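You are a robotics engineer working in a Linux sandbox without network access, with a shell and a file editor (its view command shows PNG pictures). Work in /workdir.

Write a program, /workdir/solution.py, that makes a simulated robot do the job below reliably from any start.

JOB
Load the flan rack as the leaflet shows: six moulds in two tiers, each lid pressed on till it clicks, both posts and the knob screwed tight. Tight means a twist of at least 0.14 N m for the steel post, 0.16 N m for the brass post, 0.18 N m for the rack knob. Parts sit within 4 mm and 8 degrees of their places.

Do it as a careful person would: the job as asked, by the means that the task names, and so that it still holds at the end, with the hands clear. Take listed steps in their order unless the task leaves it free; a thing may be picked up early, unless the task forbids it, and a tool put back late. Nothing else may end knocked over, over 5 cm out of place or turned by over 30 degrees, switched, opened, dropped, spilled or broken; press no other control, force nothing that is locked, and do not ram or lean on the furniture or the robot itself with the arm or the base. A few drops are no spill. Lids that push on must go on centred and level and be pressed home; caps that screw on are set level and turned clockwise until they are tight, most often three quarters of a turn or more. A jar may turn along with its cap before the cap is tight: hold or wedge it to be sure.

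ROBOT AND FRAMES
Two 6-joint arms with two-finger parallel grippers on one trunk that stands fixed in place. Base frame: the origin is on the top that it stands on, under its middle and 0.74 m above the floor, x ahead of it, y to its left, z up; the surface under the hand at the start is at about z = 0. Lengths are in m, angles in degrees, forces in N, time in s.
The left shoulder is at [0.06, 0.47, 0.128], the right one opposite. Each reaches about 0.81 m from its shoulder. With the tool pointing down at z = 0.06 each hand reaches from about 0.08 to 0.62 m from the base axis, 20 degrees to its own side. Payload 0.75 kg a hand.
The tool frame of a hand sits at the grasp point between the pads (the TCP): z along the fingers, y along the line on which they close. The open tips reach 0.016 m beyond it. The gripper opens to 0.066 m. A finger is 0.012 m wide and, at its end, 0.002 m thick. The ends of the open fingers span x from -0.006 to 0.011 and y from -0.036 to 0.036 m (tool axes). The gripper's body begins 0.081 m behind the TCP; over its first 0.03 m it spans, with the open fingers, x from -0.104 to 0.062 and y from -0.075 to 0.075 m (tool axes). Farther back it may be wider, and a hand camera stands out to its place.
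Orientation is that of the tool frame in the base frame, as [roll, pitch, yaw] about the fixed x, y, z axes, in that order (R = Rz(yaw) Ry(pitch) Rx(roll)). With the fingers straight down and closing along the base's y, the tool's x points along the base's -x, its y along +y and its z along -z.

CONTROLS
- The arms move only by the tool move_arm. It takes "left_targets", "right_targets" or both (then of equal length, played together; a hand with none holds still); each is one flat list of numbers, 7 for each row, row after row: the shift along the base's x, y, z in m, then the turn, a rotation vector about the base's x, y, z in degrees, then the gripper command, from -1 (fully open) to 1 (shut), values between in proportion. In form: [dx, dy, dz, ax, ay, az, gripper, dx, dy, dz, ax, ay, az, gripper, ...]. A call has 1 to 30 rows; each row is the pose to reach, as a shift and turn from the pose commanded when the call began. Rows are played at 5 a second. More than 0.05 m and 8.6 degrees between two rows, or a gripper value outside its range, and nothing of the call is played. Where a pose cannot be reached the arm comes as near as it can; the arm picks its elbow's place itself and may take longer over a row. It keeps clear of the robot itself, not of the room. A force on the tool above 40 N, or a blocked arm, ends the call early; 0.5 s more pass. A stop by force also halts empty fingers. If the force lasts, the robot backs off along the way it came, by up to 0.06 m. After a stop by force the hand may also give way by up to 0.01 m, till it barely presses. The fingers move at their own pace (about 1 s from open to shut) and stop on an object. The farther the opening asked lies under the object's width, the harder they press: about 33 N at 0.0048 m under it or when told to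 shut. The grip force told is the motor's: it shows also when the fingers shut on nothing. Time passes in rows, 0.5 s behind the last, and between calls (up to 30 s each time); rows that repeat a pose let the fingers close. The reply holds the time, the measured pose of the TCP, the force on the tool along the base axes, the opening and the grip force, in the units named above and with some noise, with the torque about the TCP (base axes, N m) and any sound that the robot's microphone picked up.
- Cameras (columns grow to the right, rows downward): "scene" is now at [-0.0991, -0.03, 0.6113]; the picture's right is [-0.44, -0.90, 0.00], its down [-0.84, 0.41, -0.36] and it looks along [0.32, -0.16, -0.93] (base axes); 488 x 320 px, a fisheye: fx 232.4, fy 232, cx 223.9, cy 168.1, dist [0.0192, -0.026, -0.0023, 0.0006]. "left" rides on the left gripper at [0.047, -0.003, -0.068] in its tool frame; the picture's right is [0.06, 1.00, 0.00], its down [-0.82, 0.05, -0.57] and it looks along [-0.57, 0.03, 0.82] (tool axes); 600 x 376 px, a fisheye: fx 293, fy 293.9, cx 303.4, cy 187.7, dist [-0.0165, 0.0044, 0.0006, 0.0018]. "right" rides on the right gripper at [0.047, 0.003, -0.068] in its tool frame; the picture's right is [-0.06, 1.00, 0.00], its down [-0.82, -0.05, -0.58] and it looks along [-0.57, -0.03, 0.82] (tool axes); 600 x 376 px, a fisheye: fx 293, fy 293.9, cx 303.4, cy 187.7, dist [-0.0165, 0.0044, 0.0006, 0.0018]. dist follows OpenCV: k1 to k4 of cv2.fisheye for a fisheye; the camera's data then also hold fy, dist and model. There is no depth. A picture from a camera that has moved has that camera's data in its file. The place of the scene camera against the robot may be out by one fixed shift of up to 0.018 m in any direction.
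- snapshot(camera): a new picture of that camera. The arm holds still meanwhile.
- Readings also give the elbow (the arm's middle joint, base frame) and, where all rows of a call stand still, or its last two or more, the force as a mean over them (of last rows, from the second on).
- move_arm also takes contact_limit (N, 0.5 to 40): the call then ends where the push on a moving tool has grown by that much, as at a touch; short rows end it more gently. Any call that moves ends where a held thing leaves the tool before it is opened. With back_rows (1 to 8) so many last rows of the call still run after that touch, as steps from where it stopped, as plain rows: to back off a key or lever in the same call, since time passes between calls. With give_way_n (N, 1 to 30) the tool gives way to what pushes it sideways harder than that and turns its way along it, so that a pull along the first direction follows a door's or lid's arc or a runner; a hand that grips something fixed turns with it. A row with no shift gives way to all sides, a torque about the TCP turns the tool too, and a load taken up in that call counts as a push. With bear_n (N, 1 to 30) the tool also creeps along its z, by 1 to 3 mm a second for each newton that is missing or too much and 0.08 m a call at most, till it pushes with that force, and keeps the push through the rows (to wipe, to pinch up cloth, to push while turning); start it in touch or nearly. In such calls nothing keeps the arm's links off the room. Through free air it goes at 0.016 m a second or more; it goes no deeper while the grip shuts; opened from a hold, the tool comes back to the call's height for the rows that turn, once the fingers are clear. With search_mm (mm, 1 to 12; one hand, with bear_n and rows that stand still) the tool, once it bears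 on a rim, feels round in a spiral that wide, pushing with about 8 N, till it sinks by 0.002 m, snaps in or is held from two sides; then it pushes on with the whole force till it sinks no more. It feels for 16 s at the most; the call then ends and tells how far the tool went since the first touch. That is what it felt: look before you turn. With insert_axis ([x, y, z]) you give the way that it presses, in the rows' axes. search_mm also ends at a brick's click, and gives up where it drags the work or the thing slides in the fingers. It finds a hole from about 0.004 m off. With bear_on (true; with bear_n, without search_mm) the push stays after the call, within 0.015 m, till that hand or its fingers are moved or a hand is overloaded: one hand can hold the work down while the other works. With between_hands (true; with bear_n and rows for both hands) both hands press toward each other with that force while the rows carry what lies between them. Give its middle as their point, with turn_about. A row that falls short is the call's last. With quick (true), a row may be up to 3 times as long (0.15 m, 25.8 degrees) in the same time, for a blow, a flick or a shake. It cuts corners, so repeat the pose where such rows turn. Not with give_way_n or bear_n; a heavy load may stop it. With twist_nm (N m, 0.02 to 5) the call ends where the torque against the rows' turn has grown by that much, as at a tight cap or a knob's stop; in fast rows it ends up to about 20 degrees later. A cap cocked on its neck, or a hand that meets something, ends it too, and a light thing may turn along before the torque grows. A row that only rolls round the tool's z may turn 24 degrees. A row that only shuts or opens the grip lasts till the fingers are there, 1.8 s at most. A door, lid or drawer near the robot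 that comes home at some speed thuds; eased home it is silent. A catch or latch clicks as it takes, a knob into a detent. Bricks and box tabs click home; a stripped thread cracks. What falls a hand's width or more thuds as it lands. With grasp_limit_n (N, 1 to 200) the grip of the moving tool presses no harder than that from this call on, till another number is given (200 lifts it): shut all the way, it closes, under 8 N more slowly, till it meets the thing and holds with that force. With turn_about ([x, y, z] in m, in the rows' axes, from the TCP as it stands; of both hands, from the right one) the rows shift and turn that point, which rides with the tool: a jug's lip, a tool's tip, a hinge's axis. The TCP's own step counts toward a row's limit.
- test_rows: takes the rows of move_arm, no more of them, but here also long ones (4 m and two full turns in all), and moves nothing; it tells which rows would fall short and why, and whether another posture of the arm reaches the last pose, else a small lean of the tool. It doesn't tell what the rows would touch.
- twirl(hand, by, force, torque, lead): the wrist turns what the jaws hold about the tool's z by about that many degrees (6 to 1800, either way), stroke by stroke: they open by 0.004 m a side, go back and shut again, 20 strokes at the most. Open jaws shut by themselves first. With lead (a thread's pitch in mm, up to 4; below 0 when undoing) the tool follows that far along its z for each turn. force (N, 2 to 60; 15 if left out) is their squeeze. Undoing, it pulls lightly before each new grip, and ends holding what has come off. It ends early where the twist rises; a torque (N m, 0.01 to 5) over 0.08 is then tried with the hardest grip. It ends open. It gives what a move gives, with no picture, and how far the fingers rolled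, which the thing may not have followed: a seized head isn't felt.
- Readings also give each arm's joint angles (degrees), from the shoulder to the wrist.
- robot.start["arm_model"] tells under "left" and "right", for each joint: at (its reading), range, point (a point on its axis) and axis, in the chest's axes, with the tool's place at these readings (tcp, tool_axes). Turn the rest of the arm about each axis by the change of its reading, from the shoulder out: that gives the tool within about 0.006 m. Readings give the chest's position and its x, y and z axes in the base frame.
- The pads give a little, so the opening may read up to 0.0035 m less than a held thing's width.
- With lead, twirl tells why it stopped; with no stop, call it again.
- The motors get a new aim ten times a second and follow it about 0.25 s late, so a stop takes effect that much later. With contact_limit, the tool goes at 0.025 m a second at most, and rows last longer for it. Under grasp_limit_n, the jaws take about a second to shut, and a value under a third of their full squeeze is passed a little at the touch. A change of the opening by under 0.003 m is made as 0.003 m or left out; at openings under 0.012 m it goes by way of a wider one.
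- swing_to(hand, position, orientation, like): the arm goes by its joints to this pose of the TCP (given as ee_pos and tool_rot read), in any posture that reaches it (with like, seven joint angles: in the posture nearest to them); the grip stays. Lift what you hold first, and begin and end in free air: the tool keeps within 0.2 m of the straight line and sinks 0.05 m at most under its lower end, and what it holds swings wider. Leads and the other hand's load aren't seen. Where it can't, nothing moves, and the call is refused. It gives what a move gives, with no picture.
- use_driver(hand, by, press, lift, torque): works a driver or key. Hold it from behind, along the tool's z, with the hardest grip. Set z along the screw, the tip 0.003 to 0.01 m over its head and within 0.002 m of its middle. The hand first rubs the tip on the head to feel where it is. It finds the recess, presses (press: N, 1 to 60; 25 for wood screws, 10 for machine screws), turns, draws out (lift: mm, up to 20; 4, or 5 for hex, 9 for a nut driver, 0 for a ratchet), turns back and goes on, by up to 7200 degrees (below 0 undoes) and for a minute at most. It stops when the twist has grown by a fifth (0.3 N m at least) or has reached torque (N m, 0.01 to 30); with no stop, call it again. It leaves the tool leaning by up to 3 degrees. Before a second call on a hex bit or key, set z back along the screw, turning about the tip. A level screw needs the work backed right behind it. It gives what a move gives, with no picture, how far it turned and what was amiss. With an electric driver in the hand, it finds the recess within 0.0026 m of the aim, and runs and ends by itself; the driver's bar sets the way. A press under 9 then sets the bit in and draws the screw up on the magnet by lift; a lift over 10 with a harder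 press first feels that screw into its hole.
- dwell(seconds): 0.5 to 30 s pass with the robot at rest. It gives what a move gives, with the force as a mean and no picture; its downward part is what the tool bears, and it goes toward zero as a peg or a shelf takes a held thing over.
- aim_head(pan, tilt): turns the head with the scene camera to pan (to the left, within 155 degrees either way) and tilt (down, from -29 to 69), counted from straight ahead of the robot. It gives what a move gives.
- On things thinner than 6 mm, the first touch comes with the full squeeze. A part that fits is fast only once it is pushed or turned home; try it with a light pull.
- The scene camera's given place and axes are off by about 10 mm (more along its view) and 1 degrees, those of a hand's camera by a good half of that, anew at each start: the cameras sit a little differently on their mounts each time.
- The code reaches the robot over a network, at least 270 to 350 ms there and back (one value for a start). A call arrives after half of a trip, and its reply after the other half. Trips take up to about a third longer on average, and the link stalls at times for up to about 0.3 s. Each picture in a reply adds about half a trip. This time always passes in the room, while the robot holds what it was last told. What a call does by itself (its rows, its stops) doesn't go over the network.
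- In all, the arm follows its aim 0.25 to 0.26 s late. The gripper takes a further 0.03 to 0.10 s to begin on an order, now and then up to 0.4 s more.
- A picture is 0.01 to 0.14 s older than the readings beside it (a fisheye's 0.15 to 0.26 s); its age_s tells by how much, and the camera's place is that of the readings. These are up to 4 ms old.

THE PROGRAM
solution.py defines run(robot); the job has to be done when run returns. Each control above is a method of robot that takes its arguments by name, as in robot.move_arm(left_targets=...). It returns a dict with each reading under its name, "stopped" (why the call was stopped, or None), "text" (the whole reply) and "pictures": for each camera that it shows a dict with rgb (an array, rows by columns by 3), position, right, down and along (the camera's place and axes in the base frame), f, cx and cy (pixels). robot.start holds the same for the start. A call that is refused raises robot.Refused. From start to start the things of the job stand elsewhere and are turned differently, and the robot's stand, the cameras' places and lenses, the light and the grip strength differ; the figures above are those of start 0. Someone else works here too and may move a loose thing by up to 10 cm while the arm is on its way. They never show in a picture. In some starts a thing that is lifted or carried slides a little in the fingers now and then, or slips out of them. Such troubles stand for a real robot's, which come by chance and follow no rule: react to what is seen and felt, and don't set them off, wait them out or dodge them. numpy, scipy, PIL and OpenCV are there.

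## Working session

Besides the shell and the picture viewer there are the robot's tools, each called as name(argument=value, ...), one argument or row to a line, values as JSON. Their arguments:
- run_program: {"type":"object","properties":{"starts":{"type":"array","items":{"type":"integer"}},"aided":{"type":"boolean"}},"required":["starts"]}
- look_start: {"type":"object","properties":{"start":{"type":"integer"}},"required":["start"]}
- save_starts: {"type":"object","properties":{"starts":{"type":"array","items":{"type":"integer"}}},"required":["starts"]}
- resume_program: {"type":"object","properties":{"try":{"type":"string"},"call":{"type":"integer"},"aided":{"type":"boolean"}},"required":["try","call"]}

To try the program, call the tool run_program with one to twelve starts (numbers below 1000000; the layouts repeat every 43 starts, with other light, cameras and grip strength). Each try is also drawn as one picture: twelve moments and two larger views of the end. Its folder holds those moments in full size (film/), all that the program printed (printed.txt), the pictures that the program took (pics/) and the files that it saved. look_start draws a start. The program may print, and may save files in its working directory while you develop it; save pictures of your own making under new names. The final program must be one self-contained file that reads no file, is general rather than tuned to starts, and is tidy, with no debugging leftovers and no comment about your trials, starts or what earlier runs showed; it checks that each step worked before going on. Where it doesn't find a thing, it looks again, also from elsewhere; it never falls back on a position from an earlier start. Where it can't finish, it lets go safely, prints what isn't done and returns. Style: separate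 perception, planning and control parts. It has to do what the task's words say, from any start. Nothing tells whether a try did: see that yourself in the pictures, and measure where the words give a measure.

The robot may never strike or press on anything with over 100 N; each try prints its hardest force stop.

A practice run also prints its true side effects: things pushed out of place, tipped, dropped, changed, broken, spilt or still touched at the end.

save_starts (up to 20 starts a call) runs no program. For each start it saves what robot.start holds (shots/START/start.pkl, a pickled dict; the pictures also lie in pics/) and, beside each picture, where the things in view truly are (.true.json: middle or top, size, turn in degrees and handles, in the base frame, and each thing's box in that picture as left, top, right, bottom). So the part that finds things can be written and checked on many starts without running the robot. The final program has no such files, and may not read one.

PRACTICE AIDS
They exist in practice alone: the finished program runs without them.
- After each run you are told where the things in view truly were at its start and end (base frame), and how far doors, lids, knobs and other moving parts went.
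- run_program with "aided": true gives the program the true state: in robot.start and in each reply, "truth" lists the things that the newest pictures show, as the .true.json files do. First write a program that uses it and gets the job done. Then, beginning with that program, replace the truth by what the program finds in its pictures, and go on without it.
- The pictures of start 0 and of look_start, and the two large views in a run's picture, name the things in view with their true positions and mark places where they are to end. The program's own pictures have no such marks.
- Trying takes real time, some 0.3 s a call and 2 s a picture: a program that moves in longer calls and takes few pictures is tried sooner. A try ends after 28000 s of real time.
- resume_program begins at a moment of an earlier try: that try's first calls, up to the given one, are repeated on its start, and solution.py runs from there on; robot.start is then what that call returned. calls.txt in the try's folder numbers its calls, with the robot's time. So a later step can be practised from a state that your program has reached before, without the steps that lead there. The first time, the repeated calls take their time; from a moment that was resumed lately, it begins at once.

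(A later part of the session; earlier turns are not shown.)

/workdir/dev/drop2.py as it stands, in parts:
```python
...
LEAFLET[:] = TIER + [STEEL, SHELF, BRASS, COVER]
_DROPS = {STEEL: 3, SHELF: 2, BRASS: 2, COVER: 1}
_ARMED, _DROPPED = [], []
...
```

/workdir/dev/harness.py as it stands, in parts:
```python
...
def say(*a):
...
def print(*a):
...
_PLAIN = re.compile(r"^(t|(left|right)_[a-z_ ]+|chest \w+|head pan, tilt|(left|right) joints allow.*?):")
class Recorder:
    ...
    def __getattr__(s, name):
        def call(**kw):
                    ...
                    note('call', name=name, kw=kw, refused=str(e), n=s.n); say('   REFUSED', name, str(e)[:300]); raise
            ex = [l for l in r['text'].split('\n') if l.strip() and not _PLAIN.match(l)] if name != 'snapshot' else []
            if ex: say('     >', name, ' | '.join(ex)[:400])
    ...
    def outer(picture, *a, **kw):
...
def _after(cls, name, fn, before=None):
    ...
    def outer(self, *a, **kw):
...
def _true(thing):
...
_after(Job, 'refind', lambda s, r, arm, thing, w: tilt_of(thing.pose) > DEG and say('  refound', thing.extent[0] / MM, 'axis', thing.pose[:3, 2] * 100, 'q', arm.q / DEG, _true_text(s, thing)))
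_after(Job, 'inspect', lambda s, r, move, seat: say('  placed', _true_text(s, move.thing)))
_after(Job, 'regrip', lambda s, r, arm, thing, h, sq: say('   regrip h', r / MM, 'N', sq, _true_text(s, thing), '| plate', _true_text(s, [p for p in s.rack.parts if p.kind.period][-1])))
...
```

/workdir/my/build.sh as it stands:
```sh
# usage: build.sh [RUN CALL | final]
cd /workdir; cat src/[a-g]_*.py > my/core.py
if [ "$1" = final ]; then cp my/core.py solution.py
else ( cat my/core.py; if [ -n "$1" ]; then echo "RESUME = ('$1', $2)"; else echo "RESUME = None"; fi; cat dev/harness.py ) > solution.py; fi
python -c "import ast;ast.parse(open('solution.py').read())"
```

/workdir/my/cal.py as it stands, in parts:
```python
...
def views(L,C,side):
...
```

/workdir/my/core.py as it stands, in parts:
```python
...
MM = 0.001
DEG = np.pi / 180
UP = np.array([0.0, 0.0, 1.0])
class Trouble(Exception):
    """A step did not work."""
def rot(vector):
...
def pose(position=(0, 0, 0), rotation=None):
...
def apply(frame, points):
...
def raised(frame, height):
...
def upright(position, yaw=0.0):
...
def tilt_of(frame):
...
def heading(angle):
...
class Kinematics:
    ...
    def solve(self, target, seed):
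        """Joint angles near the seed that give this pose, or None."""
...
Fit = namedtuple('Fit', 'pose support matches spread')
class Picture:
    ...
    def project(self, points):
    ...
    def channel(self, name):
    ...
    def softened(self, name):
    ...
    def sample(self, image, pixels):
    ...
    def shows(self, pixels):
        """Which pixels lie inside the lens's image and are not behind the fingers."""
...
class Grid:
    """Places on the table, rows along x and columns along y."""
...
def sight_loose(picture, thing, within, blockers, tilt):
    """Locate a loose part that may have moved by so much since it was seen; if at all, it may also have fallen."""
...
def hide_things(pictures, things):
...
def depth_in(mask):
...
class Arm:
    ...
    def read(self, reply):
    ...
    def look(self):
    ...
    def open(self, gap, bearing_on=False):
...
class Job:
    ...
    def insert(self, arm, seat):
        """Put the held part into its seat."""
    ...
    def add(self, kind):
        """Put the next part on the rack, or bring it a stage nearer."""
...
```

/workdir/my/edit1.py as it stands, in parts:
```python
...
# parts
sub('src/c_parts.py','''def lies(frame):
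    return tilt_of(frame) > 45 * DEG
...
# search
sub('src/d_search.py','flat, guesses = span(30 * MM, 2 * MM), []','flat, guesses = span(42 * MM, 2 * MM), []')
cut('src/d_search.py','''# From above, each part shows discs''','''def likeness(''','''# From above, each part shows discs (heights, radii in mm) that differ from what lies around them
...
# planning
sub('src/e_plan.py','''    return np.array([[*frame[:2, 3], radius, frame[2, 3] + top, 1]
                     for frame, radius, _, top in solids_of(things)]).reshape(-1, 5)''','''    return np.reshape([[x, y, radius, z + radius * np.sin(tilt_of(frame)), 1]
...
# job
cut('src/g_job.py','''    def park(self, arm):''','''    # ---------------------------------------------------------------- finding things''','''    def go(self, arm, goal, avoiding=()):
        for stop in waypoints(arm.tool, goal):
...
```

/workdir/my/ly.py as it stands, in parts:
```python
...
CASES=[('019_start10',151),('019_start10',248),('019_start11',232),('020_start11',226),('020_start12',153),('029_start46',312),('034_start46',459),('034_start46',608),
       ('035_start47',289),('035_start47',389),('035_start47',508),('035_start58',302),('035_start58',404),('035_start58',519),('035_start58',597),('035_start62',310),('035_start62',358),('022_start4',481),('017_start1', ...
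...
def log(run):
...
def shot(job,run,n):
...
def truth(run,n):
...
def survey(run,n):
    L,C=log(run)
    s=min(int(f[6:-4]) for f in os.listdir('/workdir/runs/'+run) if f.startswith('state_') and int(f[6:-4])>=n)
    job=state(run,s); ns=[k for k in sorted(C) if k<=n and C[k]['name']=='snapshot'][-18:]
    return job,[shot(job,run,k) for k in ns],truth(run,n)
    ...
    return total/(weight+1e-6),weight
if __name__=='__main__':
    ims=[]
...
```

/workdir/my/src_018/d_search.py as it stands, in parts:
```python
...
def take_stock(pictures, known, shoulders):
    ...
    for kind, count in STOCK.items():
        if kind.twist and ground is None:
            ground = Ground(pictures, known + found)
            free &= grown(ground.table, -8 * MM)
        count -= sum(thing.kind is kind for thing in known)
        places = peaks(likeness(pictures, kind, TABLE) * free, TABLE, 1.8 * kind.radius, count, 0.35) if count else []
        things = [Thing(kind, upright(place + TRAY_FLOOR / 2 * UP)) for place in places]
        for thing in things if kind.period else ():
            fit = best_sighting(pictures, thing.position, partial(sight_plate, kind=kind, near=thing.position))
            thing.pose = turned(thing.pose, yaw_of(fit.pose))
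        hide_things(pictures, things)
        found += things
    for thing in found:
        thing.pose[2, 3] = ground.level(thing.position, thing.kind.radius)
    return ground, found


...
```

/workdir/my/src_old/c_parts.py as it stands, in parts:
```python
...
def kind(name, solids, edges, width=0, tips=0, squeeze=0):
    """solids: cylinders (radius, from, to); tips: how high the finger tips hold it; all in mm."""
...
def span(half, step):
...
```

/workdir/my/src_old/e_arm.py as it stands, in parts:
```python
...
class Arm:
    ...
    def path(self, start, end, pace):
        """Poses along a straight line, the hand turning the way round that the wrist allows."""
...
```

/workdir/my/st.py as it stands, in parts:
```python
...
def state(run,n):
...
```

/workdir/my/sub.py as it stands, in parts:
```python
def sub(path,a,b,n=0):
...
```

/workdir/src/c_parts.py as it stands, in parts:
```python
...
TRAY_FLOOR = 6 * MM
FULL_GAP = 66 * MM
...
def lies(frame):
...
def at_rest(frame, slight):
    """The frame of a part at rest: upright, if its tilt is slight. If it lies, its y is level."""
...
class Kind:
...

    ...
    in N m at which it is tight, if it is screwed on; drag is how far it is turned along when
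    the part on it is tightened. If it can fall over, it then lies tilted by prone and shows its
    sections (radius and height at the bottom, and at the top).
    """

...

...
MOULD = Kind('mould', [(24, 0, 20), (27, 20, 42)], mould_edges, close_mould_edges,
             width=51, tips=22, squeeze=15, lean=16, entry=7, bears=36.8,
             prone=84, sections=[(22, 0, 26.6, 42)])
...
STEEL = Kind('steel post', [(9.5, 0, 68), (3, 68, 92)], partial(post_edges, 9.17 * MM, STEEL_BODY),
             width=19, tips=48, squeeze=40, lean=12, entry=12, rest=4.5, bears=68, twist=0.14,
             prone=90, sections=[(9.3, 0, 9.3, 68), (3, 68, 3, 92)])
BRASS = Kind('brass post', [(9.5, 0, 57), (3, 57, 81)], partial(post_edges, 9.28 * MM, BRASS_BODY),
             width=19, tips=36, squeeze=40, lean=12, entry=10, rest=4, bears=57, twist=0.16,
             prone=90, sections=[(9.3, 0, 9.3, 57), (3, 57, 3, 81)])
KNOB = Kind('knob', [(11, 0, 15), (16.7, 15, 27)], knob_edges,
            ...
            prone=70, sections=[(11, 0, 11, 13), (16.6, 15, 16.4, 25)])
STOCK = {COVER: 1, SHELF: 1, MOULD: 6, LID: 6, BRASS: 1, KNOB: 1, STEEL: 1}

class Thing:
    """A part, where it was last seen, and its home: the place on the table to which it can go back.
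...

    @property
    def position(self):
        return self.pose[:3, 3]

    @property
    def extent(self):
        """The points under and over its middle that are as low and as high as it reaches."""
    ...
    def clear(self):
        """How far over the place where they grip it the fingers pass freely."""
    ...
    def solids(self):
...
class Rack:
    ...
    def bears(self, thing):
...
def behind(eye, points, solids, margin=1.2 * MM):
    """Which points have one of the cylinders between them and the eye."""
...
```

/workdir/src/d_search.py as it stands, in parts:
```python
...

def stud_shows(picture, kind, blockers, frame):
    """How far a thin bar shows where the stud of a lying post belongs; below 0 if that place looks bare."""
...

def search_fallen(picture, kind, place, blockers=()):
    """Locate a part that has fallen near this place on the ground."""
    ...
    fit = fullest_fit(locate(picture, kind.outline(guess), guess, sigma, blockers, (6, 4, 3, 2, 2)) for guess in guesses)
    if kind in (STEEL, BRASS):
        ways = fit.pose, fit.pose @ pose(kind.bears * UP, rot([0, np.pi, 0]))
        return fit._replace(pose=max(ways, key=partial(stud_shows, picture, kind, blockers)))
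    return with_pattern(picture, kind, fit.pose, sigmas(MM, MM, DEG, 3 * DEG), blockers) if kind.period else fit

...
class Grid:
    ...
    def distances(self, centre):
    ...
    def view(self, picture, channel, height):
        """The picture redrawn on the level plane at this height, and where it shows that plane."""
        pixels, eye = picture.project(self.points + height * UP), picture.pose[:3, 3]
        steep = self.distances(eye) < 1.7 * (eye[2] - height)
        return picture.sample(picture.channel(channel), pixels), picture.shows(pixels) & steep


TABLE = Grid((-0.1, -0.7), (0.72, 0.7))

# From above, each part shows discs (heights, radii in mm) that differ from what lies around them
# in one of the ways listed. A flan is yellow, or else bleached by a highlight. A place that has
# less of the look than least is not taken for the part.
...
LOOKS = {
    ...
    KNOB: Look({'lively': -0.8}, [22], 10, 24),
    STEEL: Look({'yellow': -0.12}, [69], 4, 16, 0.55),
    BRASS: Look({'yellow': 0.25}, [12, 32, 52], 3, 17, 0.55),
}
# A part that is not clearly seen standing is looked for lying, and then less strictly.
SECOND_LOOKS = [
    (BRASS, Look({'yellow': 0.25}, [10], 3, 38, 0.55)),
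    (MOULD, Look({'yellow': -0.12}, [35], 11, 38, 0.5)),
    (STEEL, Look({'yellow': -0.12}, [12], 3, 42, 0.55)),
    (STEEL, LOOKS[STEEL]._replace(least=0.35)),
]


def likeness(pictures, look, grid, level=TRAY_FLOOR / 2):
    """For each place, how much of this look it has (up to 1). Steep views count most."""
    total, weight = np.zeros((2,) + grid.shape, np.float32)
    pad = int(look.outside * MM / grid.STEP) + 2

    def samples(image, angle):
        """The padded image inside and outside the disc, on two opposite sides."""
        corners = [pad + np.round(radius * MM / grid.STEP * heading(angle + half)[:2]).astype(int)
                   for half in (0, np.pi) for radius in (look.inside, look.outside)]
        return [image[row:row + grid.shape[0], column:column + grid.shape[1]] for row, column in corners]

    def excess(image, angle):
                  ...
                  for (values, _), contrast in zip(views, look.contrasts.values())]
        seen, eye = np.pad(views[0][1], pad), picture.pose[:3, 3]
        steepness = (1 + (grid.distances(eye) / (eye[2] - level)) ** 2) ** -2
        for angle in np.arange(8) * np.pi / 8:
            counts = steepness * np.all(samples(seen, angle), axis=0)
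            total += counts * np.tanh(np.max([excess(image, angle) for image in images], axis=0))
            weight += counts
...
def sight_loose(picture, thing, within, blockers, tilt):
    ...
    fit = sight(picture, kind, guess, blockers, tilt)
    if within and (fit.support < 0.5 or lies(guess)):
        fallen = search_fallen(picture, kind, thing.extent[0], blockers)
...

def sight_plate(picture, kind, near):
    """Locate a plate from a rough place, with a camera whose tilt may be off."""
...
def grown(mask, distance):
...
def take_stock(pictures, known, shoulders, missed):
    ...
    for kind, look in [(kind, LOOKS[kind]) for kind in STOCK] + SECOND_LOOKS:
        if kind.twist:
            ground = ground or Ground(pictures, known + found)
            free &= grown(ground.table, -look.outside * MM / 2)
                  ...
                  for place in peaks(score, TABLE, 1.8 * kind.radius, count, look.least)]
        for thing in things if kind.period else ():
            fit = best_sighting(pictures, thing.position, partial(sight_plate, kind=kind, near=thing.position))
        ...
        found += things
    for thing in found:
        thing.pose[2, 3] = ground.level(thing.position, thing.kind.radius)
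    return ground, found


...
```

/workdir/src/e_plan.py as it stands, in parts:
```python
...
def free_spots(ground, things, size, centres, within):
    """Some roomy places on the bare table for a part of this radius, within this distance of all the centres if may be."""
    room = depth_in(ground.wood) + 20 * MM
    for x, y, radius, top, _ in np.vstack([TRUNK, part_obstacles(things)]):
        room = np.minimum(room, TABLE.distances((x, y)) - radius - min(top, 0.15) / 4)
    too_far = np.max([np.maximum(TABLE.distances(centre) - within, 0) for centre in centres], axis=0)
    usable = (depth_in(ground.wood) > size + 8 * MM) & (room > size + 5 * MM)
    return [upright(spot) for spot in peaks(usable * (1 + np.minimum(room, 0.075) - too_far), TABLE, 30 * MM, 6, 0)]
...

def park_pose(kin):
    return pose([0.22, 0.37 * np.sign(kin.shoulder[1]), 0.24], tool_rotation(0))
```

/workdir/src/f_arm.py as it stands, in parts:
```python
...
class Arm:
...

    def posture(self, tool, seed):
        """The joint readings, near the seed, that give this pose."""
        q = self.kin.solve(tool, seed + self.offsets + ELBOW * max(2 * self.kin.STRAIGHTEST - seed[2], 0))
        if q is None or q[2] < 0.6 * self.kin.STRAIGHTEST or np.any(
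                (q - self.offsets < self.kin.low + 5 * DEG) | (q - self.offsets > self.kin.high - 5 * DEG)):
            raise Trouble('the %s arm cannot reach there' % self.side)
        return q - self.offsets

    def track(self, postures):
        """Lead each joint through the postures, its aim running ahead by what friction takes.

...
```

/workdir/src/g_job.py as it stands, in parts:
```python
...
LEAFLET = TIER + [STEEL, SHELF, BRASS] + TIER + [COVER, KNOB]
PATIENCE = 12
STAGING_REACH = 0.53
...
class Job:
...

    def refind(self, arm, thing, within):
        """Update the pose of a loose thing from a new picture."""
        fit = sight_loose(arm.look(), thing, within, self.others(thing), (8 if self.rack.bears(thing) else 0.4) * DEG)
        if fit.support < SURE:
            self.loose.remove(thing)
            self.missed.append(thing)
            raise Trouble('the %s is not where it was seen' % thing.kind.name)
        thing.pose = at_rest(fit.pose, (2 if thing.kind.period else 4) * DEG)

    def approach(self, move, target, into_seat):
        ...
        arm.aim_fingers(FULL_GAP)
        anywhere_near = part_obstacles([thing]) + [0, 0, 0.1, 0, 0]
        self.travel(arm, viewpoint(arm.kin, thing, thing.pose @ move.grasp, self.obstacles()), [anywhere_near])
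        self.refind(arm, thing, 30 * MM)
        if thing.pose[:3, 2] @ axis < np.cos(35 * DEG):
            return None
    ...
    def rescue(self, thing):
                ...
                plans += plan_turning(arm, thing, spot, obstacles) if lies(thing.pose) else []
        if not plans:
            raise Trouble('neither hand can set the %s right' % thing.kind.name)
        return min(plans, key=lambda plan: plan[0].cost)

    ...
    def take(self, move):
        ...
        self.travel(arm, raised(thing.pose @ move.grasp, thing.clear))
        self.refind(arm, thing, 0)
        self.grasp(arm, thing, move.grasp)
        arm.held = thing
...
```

```bash
cd /workdir && python - <<'E'
import sys; sys.path.insert(0,'my')
from sub import sub,cut
p='src/d_search.py'
s=open(p).read()
a=s.index('def stud_shows('); b=s.index('def search_fallen(')
s=s[:a]+s[b:]
s=s.replace('''    if kind in (STEEL, BRASS):
        ways = fit.pose, fit.pose @ pose(kind.bears * UP, rot([0, np.pi, 0]))
        return fit._replace(pose=max(ways, key=partial(stud_shows, picture, kind, blockers)))
''','')
s=s.replace('''        pixels, eye = picture.project(self.points + height * UP), picture.pose[:3, 3]
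        steep = self.distances(eye) < 1.7 * (eye[2] - height)
        return picture.sample(picture.channel(channel), pixels), picture.shows(pixels) & steep
''','''        pixels, eye = picture.project(self.points + height * UP), picture.pose[:3, 3]
        steep = self.distances(eye) < 1.7 * (eye[2] - height)
        return picture.sample(picture.channel(channel), pixels), picture.shows(pixels) & steep

    def shifted(self, padded, offset):
        """The values of a map that reaches beyond the grid, at this offset from each of the grid's places."""
        row, column = (np.subtract(padded.shape, self.shape) // 2 + np.round(offset[:2] / self.STEP)).astype(int)
        return padded[row:row + self.shape[0], column:column + self.shape[1]]
''')
s=s.replace('''    STEEL: Look({'yellow': -0.12}, [69], 4, 16, 0.55),
    BRASS: Look({'yellow': 0.25}, [12, 32, 52], 3, 17, 0.55),
}''','''    STEEL: Look({'yellow': -0.12}, [69], 4, 16, 0.62),
    BRASS: Look({'yellow': 0.25}, [12, 32, 52], 3, 17, 0.62),
}''')
a=s.index('# A part that is not clearly seen standing'); b=s.index('def likeness(')
s=s[:a]+'''# A part that is not clearly seen standing is looked for lying, and then less strictly.
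LYING_POST = Look({}, [], 0, 0, 0.36)
SECOND_LOOKS = [(MOULD, Look({'yellow': -0.12}, [35], 11, 38, 0.5))] + [
    (kind, look) for kind in POSTS for look in (LYING_POST, LOOKS[kind]._replace(least=0.35))]


def steepness(picture, places):
    """How much a picture counts for these places on the table: the more steeply it looks down on them, the more."""
    eye = picture.pose[:3, 3]
    return (1 + (np.linalg.norm(places[..., :2] - eye[:2], axis=-1) / eye[2]) ** 2) ** -2


'''+s[b:]
s=s.replace('''    """For each place, how much of this look it has (up to 1). Steep views count most."""''','''    """For each place, how much of this look it has (up to 1)."""''')
s=s.replace('''        corners = [pad + np.round(radius * MM / grid.STEP * heading(angle + half)[:2]).astype(int)
                   for half in (0, np.pi) for radius in (look.inside, look.outside)]
        return [image[row:row + grid.shape[0], column:column + grid.shape[1]] for row, column in corners]
''','''        return [grid.shifted(image, radius * MM * heading(angle + half))
                for half in (0, np.pi) for radius in (look.inside, look.outside)]
''')
s=s.replace('''        seen, eye = np.pad(views[0][1], pad), picture.pose[:3, 3]
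        steepness = (1 + (grid.distances(eye) / (eye[2] - level)) ** 2) ** -2
        for angle in np.arange(8) * np.pi / 8:
            counts = steepness * np.all(samples(seen, angle), axis=0)
''','''        seen, steep = np.pad(views[0][1], pad), steepness(picture, grid.points)
        for angle in np.arange(8) * np.pi / 8:
            counts = steep * np.all(samples(seen, angle), axis=0)
''')
s=s.replace('''    if within and (fit.support < 0.5 or lies(guess)):''','''    if within and kind not in POSTS and (fit.support < 0.5 or lies(guess)):''')
a=s.index('def sight_plate(')
s=s[:a]+'''def bar_points(kind):
    """Pairs of points on a lying post's body and off it, about the body's middle.

    The first index is on or off, and the second tells the two flanks, or the two ends, apart.
    """
    half = kind.bears / 2 / MM
    sides = np.array([[(-3, 4.5, z), (-3, 11, z)] for z in np.linspace(5 - half, half - 5, 7)])
    ends = np.array([[(-3, y, half - 4), (-3, 1.4 * y, half + 4)] for y in (-4.5, 4.5)])
    return np.transpose([np.vstack([sides, ends]), np.vstack([sides * [1, -1, 1], ends * [1, 1, -1]])], (2, 0, 1, 3)) * MM


def bar_contrast(kind, on, off):
    """How much like a post's body the yellowness at its pairs of points is (up to 1)."""
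    return np.tanh((on - off) / (1.5 * LOOKS[kind].contrasts['yellow'])).min(0)


def likeliest_bar(pictures, kind, grid, weights):
    """Where on the grid a post most likely lies, as x, y and z of its body's middle, its tilt and its heading."""
    total, count, height = 0, 0, 16 * MM
    for picture in pictures:
        yellow, seen = grid.view(picture, 'yellow', height)
        counts = seen * steepness(picture, grid.points)
        total, count = total + counts * yellow, count + counts
    plan = np.pad((total / np.where(count > 0, count, np.nan)).astype(np.float32), 25, constant_values=np.nan)
    ways, scores = np.arange(30) * 6 * DEG, []
    for way in ways:
        offsets = bar_points(kind) @ Rotation.from_euler('yz', [np.pi / 2, way]).as_matrix().T
        yellows = np.apply_along_axis(partial(grid.shifted, plan), 3, offsets)
        scores.append(np.nan_to_num(bar_contrast(kind, *yellows)).mean(0) * weights)
    way, row, column = np.unravel_index(np.argmax(scores), np.shape(scores))
    return np.r_[grid.points[row, column, :2], height - 3 * MM, np.pi / 2, ways[way]]


def bar_scores(pictures, kind, bars):
    """How well a post's body shows at each of these trial places, which lie near the middle one."""
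    turns = Rotation.from_euler('yz', bars[:, 3:]).as_matrix()
    points = np.einsum('bij,ospj->ospbi', turns, bar_points(kind)) + bars[:, :3]
    total, count = 0, 1
    for picture in pictures:
        pixels = picture.project(points)
        counts = picture.shows(pixels[..., len(bars) // 2, :]).all((0, 1)) * steepness(picture, bars[0])
        total += counts @ bar_contrast(kind, *picture.sample(picture.softened('yellow'), pixels))
        count += counts.sum()
    return total / count


def stud_shows(picture, kind, frame):
    """How far a thin grey bar shows where the stud of a lying post belongs; below 0 if that place looks bare."""
    eye = picture.pose[:3, 3]
    side = np.cross(frame[:3, 2], eye - frame[:3, 3])
    axis = apply(frame, np.linspace(kind.bears + 5 * MM, kind.height - 3 * MM, 10)[:, None] * UP)
    across = np.r_[8, -8, span(2.5, 1.25)][:, None, None] * MM * side / np.linalg.norm(side)
    pixels = picture.project(axis + across)
    yellows = picture.sample(picture.softened('yellow'), pixels)
    seen = picture.shows(pixels).all(0) & ~behind(eye, axis, [(frame, *kind.solids[0])])
    return (np.tanh(np.maximum(yellows[:2].min(0) - yellows[2:].min(0), 0) / 0.1) - 0.5) @ seen


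def search_lying_post(pictures, kind, grid, weights=1):
    """Locate a post that lies on the table, by its colour: its shiny outline does not show reliably."""
    bar = likeliest_bar(pictures, kind, grid, weights)
    steps = np.array(list(product((-1, 0, 1), repeat=5))) * [3 * MM, 3 * MM, 4 * MM, 6 * DEG, 4 * DEG]
    for size in (1, 1, 1, 1, 0.5, 0.5, 0.5, 0.25, 0.25, 0.12):
        bars = bar + size * steps
        scores = bar_scores(pictures, kind, bars) - 0.01 * ((bars[:, 3] - np.pi / 2) / (15 * DEG)) ** 2
        bar = bars[scores.argmax()]
    middle = pose(bar[:3], Rotation.from_euler('yz', bar[3:]).as_matrix())
    ways = [middle @ pose((0, 0, 0), rot([turn, 0, 0])) @ pose(-kind.bears / 2 * UP) for turn in (0, np.pi)]
    frame = max(ways, key=lambda way: sum(stud_shows(picture, kind, way) for picture in pictures))
    sunk = kind.radius - min(apply(frame, np.outer([0, kind.bears], UP))[:, 2])
    return Fit(raised(frame, max(sunk, 0)), scores.max(), None, None)


'''+s[a:]
a=s.index('        if kind.twist:\n            ground = ground or'); b=s.index('        for thing in things if kind.period else ()')
s=s[:a]+'''        if kind.twist and ground is None:
            ground = Ground(pictures, known + found)
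            free &= grown(ground.table, -12 * MM)
        count = STOCK[kind] - sum(thing.kind is kind for thing in known + found)
        if not count:
            continue
        weights = free * 0.75 ** sum(TABLE.distances(thing.extent[0]) < 35 * MM for thing in missed if thing.kind is kind)
        if look is LYING_POST:
            fit = search_lying_post(pictures, kind, TABLE, weights)
            things = [Thing(kind, fit.pose)] if fit.support > look.least else []
        else:
            things = [Thing(kind, upright(place + TRAY_FLOOR / 2 * UP)) for place in peaks(
                likeness(pictures, look, TABLE) * weights, TABLE, 1.8 * kind.radius, count, look.least)]
'''+s[b:]
s=s.replace('''    for thing in found:
        thing.pose[2, 3] = ground.level(thing.position, thing.kind.radius)
''','''    for thing in found:
        if not lies(thing.pose):
            thing.pose[2, 3] = ground.level(thing.position, thing.kind.radius)
''')
open(p,'w').write(s)
p='src/c_parts.py'
sub(p,'''bears=68, twist=0.14,
             prone=90, sections=[(9.3, 0, 9.3, 68), (3, 68, 3, 92)])''','bears=68, twist=0.14, prone=90)')
sub(p,'''bears=57, twist=0.16,
             prone=90, sections=[(9.3, 0, 9.3, 57), (3, 57, 3, 81)])''','bears=57, twist=0.16, prone=90)')
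sub(p,'STOCK = {','POSTS = (BRASS, STEEL)\nSTOCK = {')
sub(p,'''it then lies tilted by prone and shows its
    sections (radius and height at the bottom, and at the top).''','''it then lies tilted by prone; sections
    (radius and height at the bottom, and at the top) give the outline that it then shows.''')
E
sh my/build.sh && cd my && cat > stock_test.py <<'E'
from ly import *
import time
def first(run):
    L,C=log(run); n=min(int(f[6:-4]) for f in os.listdir('/workdir/runs/'+run) if f.startswith('state_'))
    job=state(run,n); ns=[k for k in sorted(C) if C[k]['name']=='snapshot'][:18]
    return job,[shot(job,run,k) for k in ns],truth(run,n)
_l,_s=core.likeness,core.search_lying_post; NOTE=[]
def lk(P,look,grid,*a):
    r=_l(P,look,grid,*a); NOTE.append((look,r)); return r
def sl(P,kind,*a):
    r=_s(P,kind,*a); NOTE.append((kind,r.support)); return r
core.likeness,core.search_lying_post=lk,sl
def test(label,job,P,t):
    NOTE.clear(); t0=time.process_time()
    g,found=take_stock(P,job.rack.parts,job.shoulders,[]); out='%s tilt %3d n %d |'%(label,t['tilt'],len(found))
    for x in found:
        if x.kind in POSTS:
            sc=[r[TABLE.distances(x.position)<.004].max() for look,r in NOTE if look is LOOKS[x.kind]]
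            out+=' %s %.2f'%(x.kind.name[:5],sc[0])
            if x.kind is STEEL: out+=' err %s tilt %.0f'%((apply(x.pose,46*MM*UP)-t['centre'])/MM,tilt_of(x.pose)/DEG)
    print(out,['%s %.2f'%(k.name[:5],s) for k,s in NOTE if k in POSTS],'%.0fs'%(time.process_time()-t0),flush=True)
if __name__=='__main__':
    if sys.argv[1]=='a':
        for run,n in CASES: test('%s %d'%(run[:3]+run[9:],n),*survey(run,n))
    else:
        seen=set()
        for run in sorted(os.listdir('/workdir/runs'),reverse=True):
            if int(run[:3])<17 or not any(f in('state_65.pkl','state_53.pkl') for f in os.listdir('/workdir/runs/'+run)) or run[9:] in seen: continue
            seen.add(run[9:])
            try: test(run,*first(run))
            except Exception as e: print(run,repr(e))
E
(python stock_test.py a > a.txt 2>&1 &) ; python stock_test.py b > b.txt 2>&1; cat a.txt b.txt
```

```text
01910 151 tilt  90 n 16 | brass 0.73 steel -0.02 err [-3.1 -1.1  0.7] tilt 92 ['steel 0.54'] 16s
01910 248 tilt   0 n 15 | brass 0.72 ['steel -0.02'] 16s
01911 232 tilt  90 n 16 | brass 0.71 steel -0.05 err [ 2.6  3.2 -0.4] tilt 89 ['steel 0.64'] 16s
02011 226 tilt  90 n 16 | brass 0.71 steel -0.06 err [ 6.6  2.7  0.5] tilt 90 ['steel 0.59'] 16s
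02012 153 tilt  90 n 16 | brass 0.73 steel -0.11 err [-3.8 -2.6 -0.8] tilt 92 ['steel 0.61'] 15s
02946 312 tilt 106 n 11 | brass 0.74 steel 0.21 err [ 2.6 -6.   1.6] tilt 109 ['steel 0.56'] 15s
03446 459 tilt 106 n 11 | brass 0.74 steel 0.04 err [ 2.8  0.1  0.5] tilt 104 ['steel 0.57'] 14s
03446 608 tilt  90 n 11 | brass 0.73 steel -0.04 err [ 5.2  0.3  0.6] tilt 89 ['steel 0.78'] 14s
03547 289 tilt  90 n 11 | brass 0.75 steel -0.09 err [ 5.4 -0.2 -0.2] tilt 91 ['steel 0.59'] 15s
03547 389 tilt  90 n 11 | brass 0.75 steel -0.04 err [ 5.6 -0.2  0.5] tilt 90 ['steel 0.59'] 15s
03547 508 tilt  90 n 11 | brass 0.74 steel -0.08 err [ 0.1 -3.   1.5] tilt 95 ['steel 0.69'] 14s
03558 302 tilt  84 n 11 | brass 0.72 steel 0.10 err [ 0.5 -1.6 -0.7] tilt 84 ['steel 0.54'] 14s
03558 404 tilt  84 n 11 | brass 0.72 steel 0.03 err [ 1.5 -2.1 -0.5] tilt 86 ['steel 0.57'] 14s
03558 519 tilt  90 n 11 | brass 0.72 steel 0.58 err [42. -6. 37.] tilt 0 ['steel 0.13'] 16s
03558 597 tilt  90 n 11 | brass 0.71 steel -0.10 err [-1.7 -2.6  2.2] tilt 89 ['steel 0.67'] 15s
03562 310 tilt  90 n 11 | brass 0.71 steel -0.10 err [ 1.4 -1.4  2.5] tilt 92 ['steel 0.66'] 14s
03562 358 tilt  90 n 11 | brass 0.73 steel -0.13 err [ 1.5 -1.5  4.2] tilt 89 ['steel 0.65'] 15s
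0224 481 tilt   0 n 10 | brass 0.74 [] 12s
0171 162 tilt   0 n 15 | brass 0.73 steel 0.73 err [-2.  4.  0.] tilt 0 [] 13s
0171 336 tilt   0 n 11 | brass 0.76 steel 0.78 err [ 0.  1.  0.] tilt 0 [] 13s
0171 897 tilt   0 n 2 | [] 4s
03446 530 tilt   0 n 11 | brass 0.76 steel 0.72 err [ 7. -2.  0.] tilt 0 [] 13s
035_start62 tilt   0 n 17 | brass 0.71 steel 0.76 err [ 0. -2.  0.] tilt 0 [] 14s
035_start58 tilt   0 n 17 | brass 0.71 steel 0.73 err [ 0. -4.  0.] tilt 0 [] 14s
035_start56 tilt   0 n 17 | brass 0.73 steel 0.74 err [ 0.  0.  0.] tilt 0 [] 14s
035_start47 tilt   0 n 17 | brass 0.75 steel 0.75 err [ 4.  0.  0.] tilt 0 [] 14s
029_start55 tilt   0 n 17 | brass 0.73 steel 0.73 err [-6. -2.  0.] tilt 0 [] 14s
029_start52 tilt   0 n 17 | brass 0.75 steel 0.76 err [-2. -2.  0.] tilt 0 [] 14s
029_start49 tilt   0 n 17 | brass 0.69 steel 0.78 err [-4. -4.  0.] tilt 0 [] 14s
029_start46 tilt   0 n 17 | brass 0.72 steel 0.78 err [ 2. -2.  0.] tilt 0 [] 13s
029_start45 tilt   0 n 17 | brass 0.70 steel 0.73 err [ 4. -2.  0.] tilt 0 [] 14s
029_start44 tilt   0 n 17 | brass 0.70 steel 0.77 err [ 0.  0.  0.] tilt 0 [] 14s
025_start61 tilt   0 n 17 | brass 0.69 steel 0.78 err [-4. -4.  0.] tilt 0 [] 13s
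025_start59 tilt   0 n 17 | brass 0.71 steel 0.70 err [ 0. -4.  0.] tilt 0 [] 13s
025_start54 tilt   0 n 17 | brass 0.73 steel 0.75 err [ 4.  4.  0.] tilt 0 [] 13s
025_start50 tilt   0 n 17 | brass 0.71 steel 0.78 err [ 0. -6.  0.] tilt 0 [] 13s
025_start48 tilt   0 n 17 | brass 0.74 steel 0.75 err [-2.  2.  0.] tilt 0 [] 13s
025_start43 tilt   0 n 17 | brass 0.73 steel 0.78 err [ 2.  0.  0.] tilt 0 [] 13s
022_start4 tilt   0 n 17 | brass 0.76 steel 0.71 err [ 4.  0.  0.] tilt 0 [] 14s
022_start19 tilt   0 n 17 | brass 0.70 steel 0.77 err [ 0. -4.  0.] tilt 0 [] 13s
022_start17 tilt   0 n 17 | brass 0.72 steel 0.77 err [ 4. -2.  0.] tilt 0 [] 13s
022_start15 tilt   0 n 17 | brass 0.70 steel 0.75 err [ 0. -2.  0.] tilt 0 [] 13s
022_start10 tilt   0 n 17 | brass 0.70 steel 0.77 err [-4.  0.  0.] tilt 0 [] 13s
021_start9 tilt   0 n 17 | brass 0.74 steel 0.72 err [ 2. -2.  0.] tilt 0 [] 14s
021_start8 tilt   0 n 17 | brass 0.72 steel 0.70 err [ 4. -4.  0.] tilt 0 [] 13s
021_start14 tilt   0 n 17 | brass 0.74 steel 0.75 err [ 4. -4.  0.] tilt 0 [] 14s
021_start13 tilt   0 n 17 | brass 0.72 steel 0.74 err [ 2. -2.  0.] tilt 0 [] 13s
020_start12 tilt   0 n 17 | brass 0.76 steel 0.71 err [-4. -2.  0.] tilt 0 [] 13s
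020_start11 tilt   0 n 17 | brass 0.73 steel 0.76 err [ 6.  2.  0.] tilt 0 [] 14s
018_start7 tilt   0 n 17 | brass 0.70 steel 0.76 err [ 2. -8.  0.] tilt 0 [] 13s
017_start6 tilt   0 n 17 | brass 0.76 steel 0.76 err [-2. -4.  0.] tilt 0 [] 13s
017_start3 tilt   0 n 17 | brass 0.78 steel 0.78 err [ 0. -2.  0.] tilt 0 [] 14s
017_start2 tilt   0 n 17 | brass 0.76 steel 0.75 err [ 4. -2.  0.] tilt 0 [] 13s
017_start1 tilt   0 n 17 | brass 0.76 steel 0.79 err [ 2.  2.  0.] tilt 0 [] 13s
```

```bash
cd /workdir && python - <<'E'
import sys; sys.path.insert(0,'my')
from sub import sub,cut
p='src/g_job.py'
a='''    def refind(self, arm, thing, within):
        """Update the pose of a loose thing from a new picture."""
        fit = sight_loose(arm.look(), thing, within, self.others(thing), (8 if self.rack.bears(thing) else 0.4) * DEG)
        if fit.support < SURE:
            self.loose.remove(thing)
            self.missed.append(thing)
            raise Trouble('the %s is not where it was seen' % thing.kind.name)
        thing.pose = at_rest(fit.pose, (2 if thing.kind.period else 4) * DEG)
'''
b='''    def note_pose(self, thing, fit):
        if fit.support < SURE:
            self.loose.remove(thing)
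            self.missed.append(thing)
            raise Trouble('the %s is not where it was seen' % thing.kind.name)
        thing.pose = at_rest(fit.pose, (2 if thing.kind.period else 4) * DEG)

    def refind(self, arm, thing, within):
        """Update the pose of a loose thing from a new picture."""
        tilt = (8 if self.rack.bears(thing) else 0.4) * DEG
        self.note_pose(thing, sight_loose(arm.look(), thing, within, self.others(thing), tilt))

    def refind_lying_post(self, arm, post):
        """Update the pose of a lying post from pictures taken from several sides."""
        place, pictures = post.extent[0], []
        for tool in views_round(arm.kin, place, self.obstacles()):
            self.travel(arm, tool)
            pictures.append(arm.look())
        if not pictures:
            raise Trouble('there is no place from which to see the %s' % post.kind.name)
        hide_things(pictures, [thing for thing in self.loose + self.rack.parts if thing is not post])
        self.note_pose(post, search_lying_post(pictures, post.kind, Grid(place - 0.12, place + 0.12)))
'''
sub(p,a,b)
a='''        anywhere_near = part_obstacles([thing]) + [0, 0, 0.1, 0, 0]
        self.travel(arm, viewpoint(arm.kin, thing, thing.pose @ move.grasp, self.obstacles()), [anywhere_near])
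        self.refind(arm, thing, 30 * MM)
'''
b='''        if thing.is_lying_post:
            self.refind_lying_post(arm, thing)
        else:
            anywhere_near = part_obstacles([thing]) + [0, 0, 0.1, 0, 0]
            self.travel(arm, viewpoint(arm.kin, thing, thing.pose @ move.grasp, self.obstacles()), [anywhere_near])
            self.refind(arm, thing, 30 * MM)
'''
sub(p,a,b)
sub(p,'''        self.refind(arm, thing, 0)
''','''        if not thing.is_lying_post:
            self.refind(arm, thing, 0)
''')
sub(p,'PATIENCE = 12','PATIENCE = 20')
sub(p,'''        if not plans:
            raise Trouble('neither''','''        if not plans:
            self.missed.append(thing)
            raise Trouble('neither''')
sub('src/c_parts.py','''    @property
    def clear(self):''','''    @property
    def is_lying_post(self):
        return self.kind in POSTS and lies(self.pose)

    @property
    def clear(self):''')
p='src/e_plan.py'
sub(p,'''def park_pose(kin):''','''def views_round(kin, place, obstacles):
    """Those of the calibration poses over a place that the arm can take up, raised clear of the obstacles."""
    tools, points = np.array(calibration_poses(kin, place)), hand_points(FULL_GAP)
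    tools[:, 2, 3] += lift_needed(tools, points, obstacles, 10 * MM)
    return tools[np.isfinite(pose_costs(kin, tools, points, obstacles, 0))]


def park_pose(kin):''')
sub(p,'''    """Some roomy places on the bare table for a part of this radius, within this distance of all the centres if may be."""
    room = depth_in(ground.wood) + 20 * MM
''','''    """Some roomy places on the bare table for a part of this radius, within this distance of all the centres if may be."""
    inside = depth_in(ground.wood & (TABLE.points[..., 0] > 0))
    room = inside + 20 * MM
''')
sub(p,"usable = (depth_in(ground.wood) > size + 8 * MM)","usable = (inside > size + 8 * MM)")
p='src/f_arm.py'
a=open(p).read(); i=a.index('    def posture(self'); j=a.index('    def track(self')
a=a[:i]+'''    def posture(self, tool, seed):
        """The joint readings, near the seed, that give this pose. A joint at its end may stay a little short."""
        q = self.kin.solve(tool, seed + self.offsets + ELBOW * max(2 * self.kin.STRAIGHTEST - seed[2], 0))
        if q is not None and q[2] > 0.6 * self.kin.STRAIGHTEST:
            allowed = np.clip(q - self.offsets, self.kin.low + 4 * DEG, self.kin.high - 4 * DEG)
            if np.abs(q - self.offsets - allowed).max() < 10 * DEG:
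                return allowed
        raise Trouble('the %s arm cannot reach there' % self.side)

'''+a[j:]
open(p,'w').write(a)
p='dev/harness.py'
sub(p,"if l.strip() and not _PLAIN.match(l)]","if l.strip() and not _PLAIN.match(l) and 'stops so far' not in l]")
sub(p,"_after(Job, 'inspect',","""_search_lying_post = search_lying_post
def search_lying_post(pictures, kind, grid, *a):
    f = _search_lying_post(pictures, kind, grid, *a); t = _true(Thing(kind, f.pose))
    say('     lying', kind.name, 'pics', len(pictures), 'sup', f.support, 'mid', apply(f.pose, kind.height / 2 * UP) / MM, 'axis', f.pose[:3, 2] * 100, t and (np.array(t['centre']) / MM, t['tilt'], t['yaw']))
    return f
_after(Job, 'inspect',""")
E
sh my/build.sh; cat my/dry.py | head -60; grep -n "table\|desk\|bench" runs/035_start58/printed.txt | head -3
```

```text
"""Dry run of planning and control against an ideal robot; perception returns its guess."""
import sys,time,pickle; sys.path.insert(0,'/workdir/my')
import core
from core import *
np.set_printoptions(precision=0,suppress=True,linewidth=200)
S=pickle.load(open('/workdir/my/stock.pkl','rb'))
KINDS={k.name:k for k in STOCK}
core.sight=lambda p,k,g,*a,**kw: Fit(g,1,99,None)
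core.sight_held=lambda p,k,t,h: Fit(t@h,1,99,None)
core.sight_rack=lambda p,r,*a,**kw: Fit(r.base.pose,1,99,None)
core.likeliest_place=lambda *a: None; core.search_fallen=lambda *a: Fit(None,0,0,None)
core.locate=lambda p,e,g,*a: Fit(g,1,99,None)
Arm.wind=lambda s,*a,**k: 1
Arm.grips=lambda s,k: s.grip>.99
Arm.look=lambda s: None
T=[0]
def send(s,steps,aim,**o):
    T[0]+=len(steps)*.2+.9
    last=np.zeros(6)
    for st in steps:
        d=step_between(nudged(np.eye(4),last),nudged(np.eye(4),st)); last=st
        if np.linalg.norm(d[:3])>.05 or (np.linalg.norm(d[3:])>8.6*DEG and np.linalg.norm(d[:3])>1e-9): print('ROW',d[:3]/MM,d[3:]/DEG)
    assert len(steps)<=30
    s.aim=aim; lag=s.lag(); s.q=s.q+np.sign(lag)*np.maximum(abs(lag)-s.FRICTION,0)
    s.gap=max(FULL_GAP*(1-s.grip)/2,W[0]); s.squeeze=30; s.twist=.5 if s.aim[5]*s.kin.spin>0 and len(s.idle_twists)%15==0 else 0
    pass
Arm.send=send
Arm.clicked=lambda s: True
Job.sink=lambda s,arm,kind,tool: arm.move(raised(tool,kind.rest),5*MM)
W=[0]
class R:
    class Refused(Exception): pass
def go(s,verbose):
    R.start=pickle.load(open('/workdir/shots/%d/start.pkl'%s,'rb')); job=Job(R); T[0]=0
    b,g,L=S[s]; job.rack=Rack(Thing(BASE,b)); job.ground=Ground.__new__(Ground); job.ground.__dict__=g
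    job.loose=[Thing(KINDS[n],p.copy()) for n,p in L]; job.fixed=ground_obstacles(job.ground)
    for a in job.arms:
        a.aim_known=True; a.move(park_pose(a.kin))
    ch=job.choose; log=[]
    def choose(k,t):
        m,sp=ch(k,t); W[0]=k.width
        log.append('%s%s%s%.0f/%.0f'%(k.name[:2],m.arm.side[0].upper(),'*' if sp is not None else '',tilt_of(-m.grasp)/DEG,m.cost)); return m,sp
    job.choose=choose; t0=time.process_time()
    try:
        while job.undone(): job.step()
    except Trouble as e:
        log.append('TROUBLE %s'%e)
        if verbose: raise
    print(s,'cpu %.0f t %.0f'%(time.process_time()-t0,T[0]),' '.join(log),flush=True)
if __name__=='__main__':
    for s in (map(int,sys.argv[1:]) if sys.argv[1:] else S): go(s,len(sys.argv)==2)
```

```bash
cd /workdir && sed -i 's/_DROPS = {STEEL: 3, SHELF: 2, BRASS: 2, COVER: 1}/_DROPS = {STEEL: 2, SHELF: 1, BRASS: 2, COVER: 1}/' dev/drop2.py && sh my/build.sh && cat dev/drop2.py >> solution.py && python -c "import ast;ast.parse(open('solution.py').read())" && python my/dry.py 0 3 && cd my && cat > views_test.py <<'E'
from st import *
job=state('035_start58',302)
for x in (0.05,0.12,0.2,0.3,0.4,0.48):
    print(x,[''.join(str(len(views_round(a.kin,np.array([x,y,0]),job.obstacles()))) for a in job.arms) for y in np.arange(-.4,.41,.1)])
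E
python views_test.py
```

```text
0 cpu 13 t 838 moL*0/0 moR0/0 moL0/0 moL12/40 liR0/76 liR0/76 liR0/76 stL*0/0 stR0/38 shL12/48 brR0/0 moL*0/0 moR0/1 moL0/4 moL*0/0 moR0/0 liR0/76 liR0/79 liR0/87 coR0/5 knR0/0
3 cpu 13 t 892 moR16/48 moL*0/0 moR0/0 moL4/12 liR4/88 liR0/76 liR0/76 stL*0/0 stR0/39 shL*0/1 shR0/6 brR0/1 moL*0/0 moR8/47 moL*0/0 moR0/0 moL8/32 liR8/111 liR0/79 liR8/102 coR0/8 knR0/12
0.05 ['04', '05', '05', '04', '11', '40', '50', '50', '40']
0.12 ['04', '05', '15', '25', '44', '52', '51', '50', '40']
0.2 ['05', '05', '15', '25', '55', '52', '51', '50', '50']
0.3 ['05', '05', '05', '25', '55', '52', '50', '50', '50']
0.4 ['05', '05', '05', '15', '22', '51', '50', '50', '50']
0.48 ['05', '05', '05', '14', '22', '41', '50', '50', '50']
```

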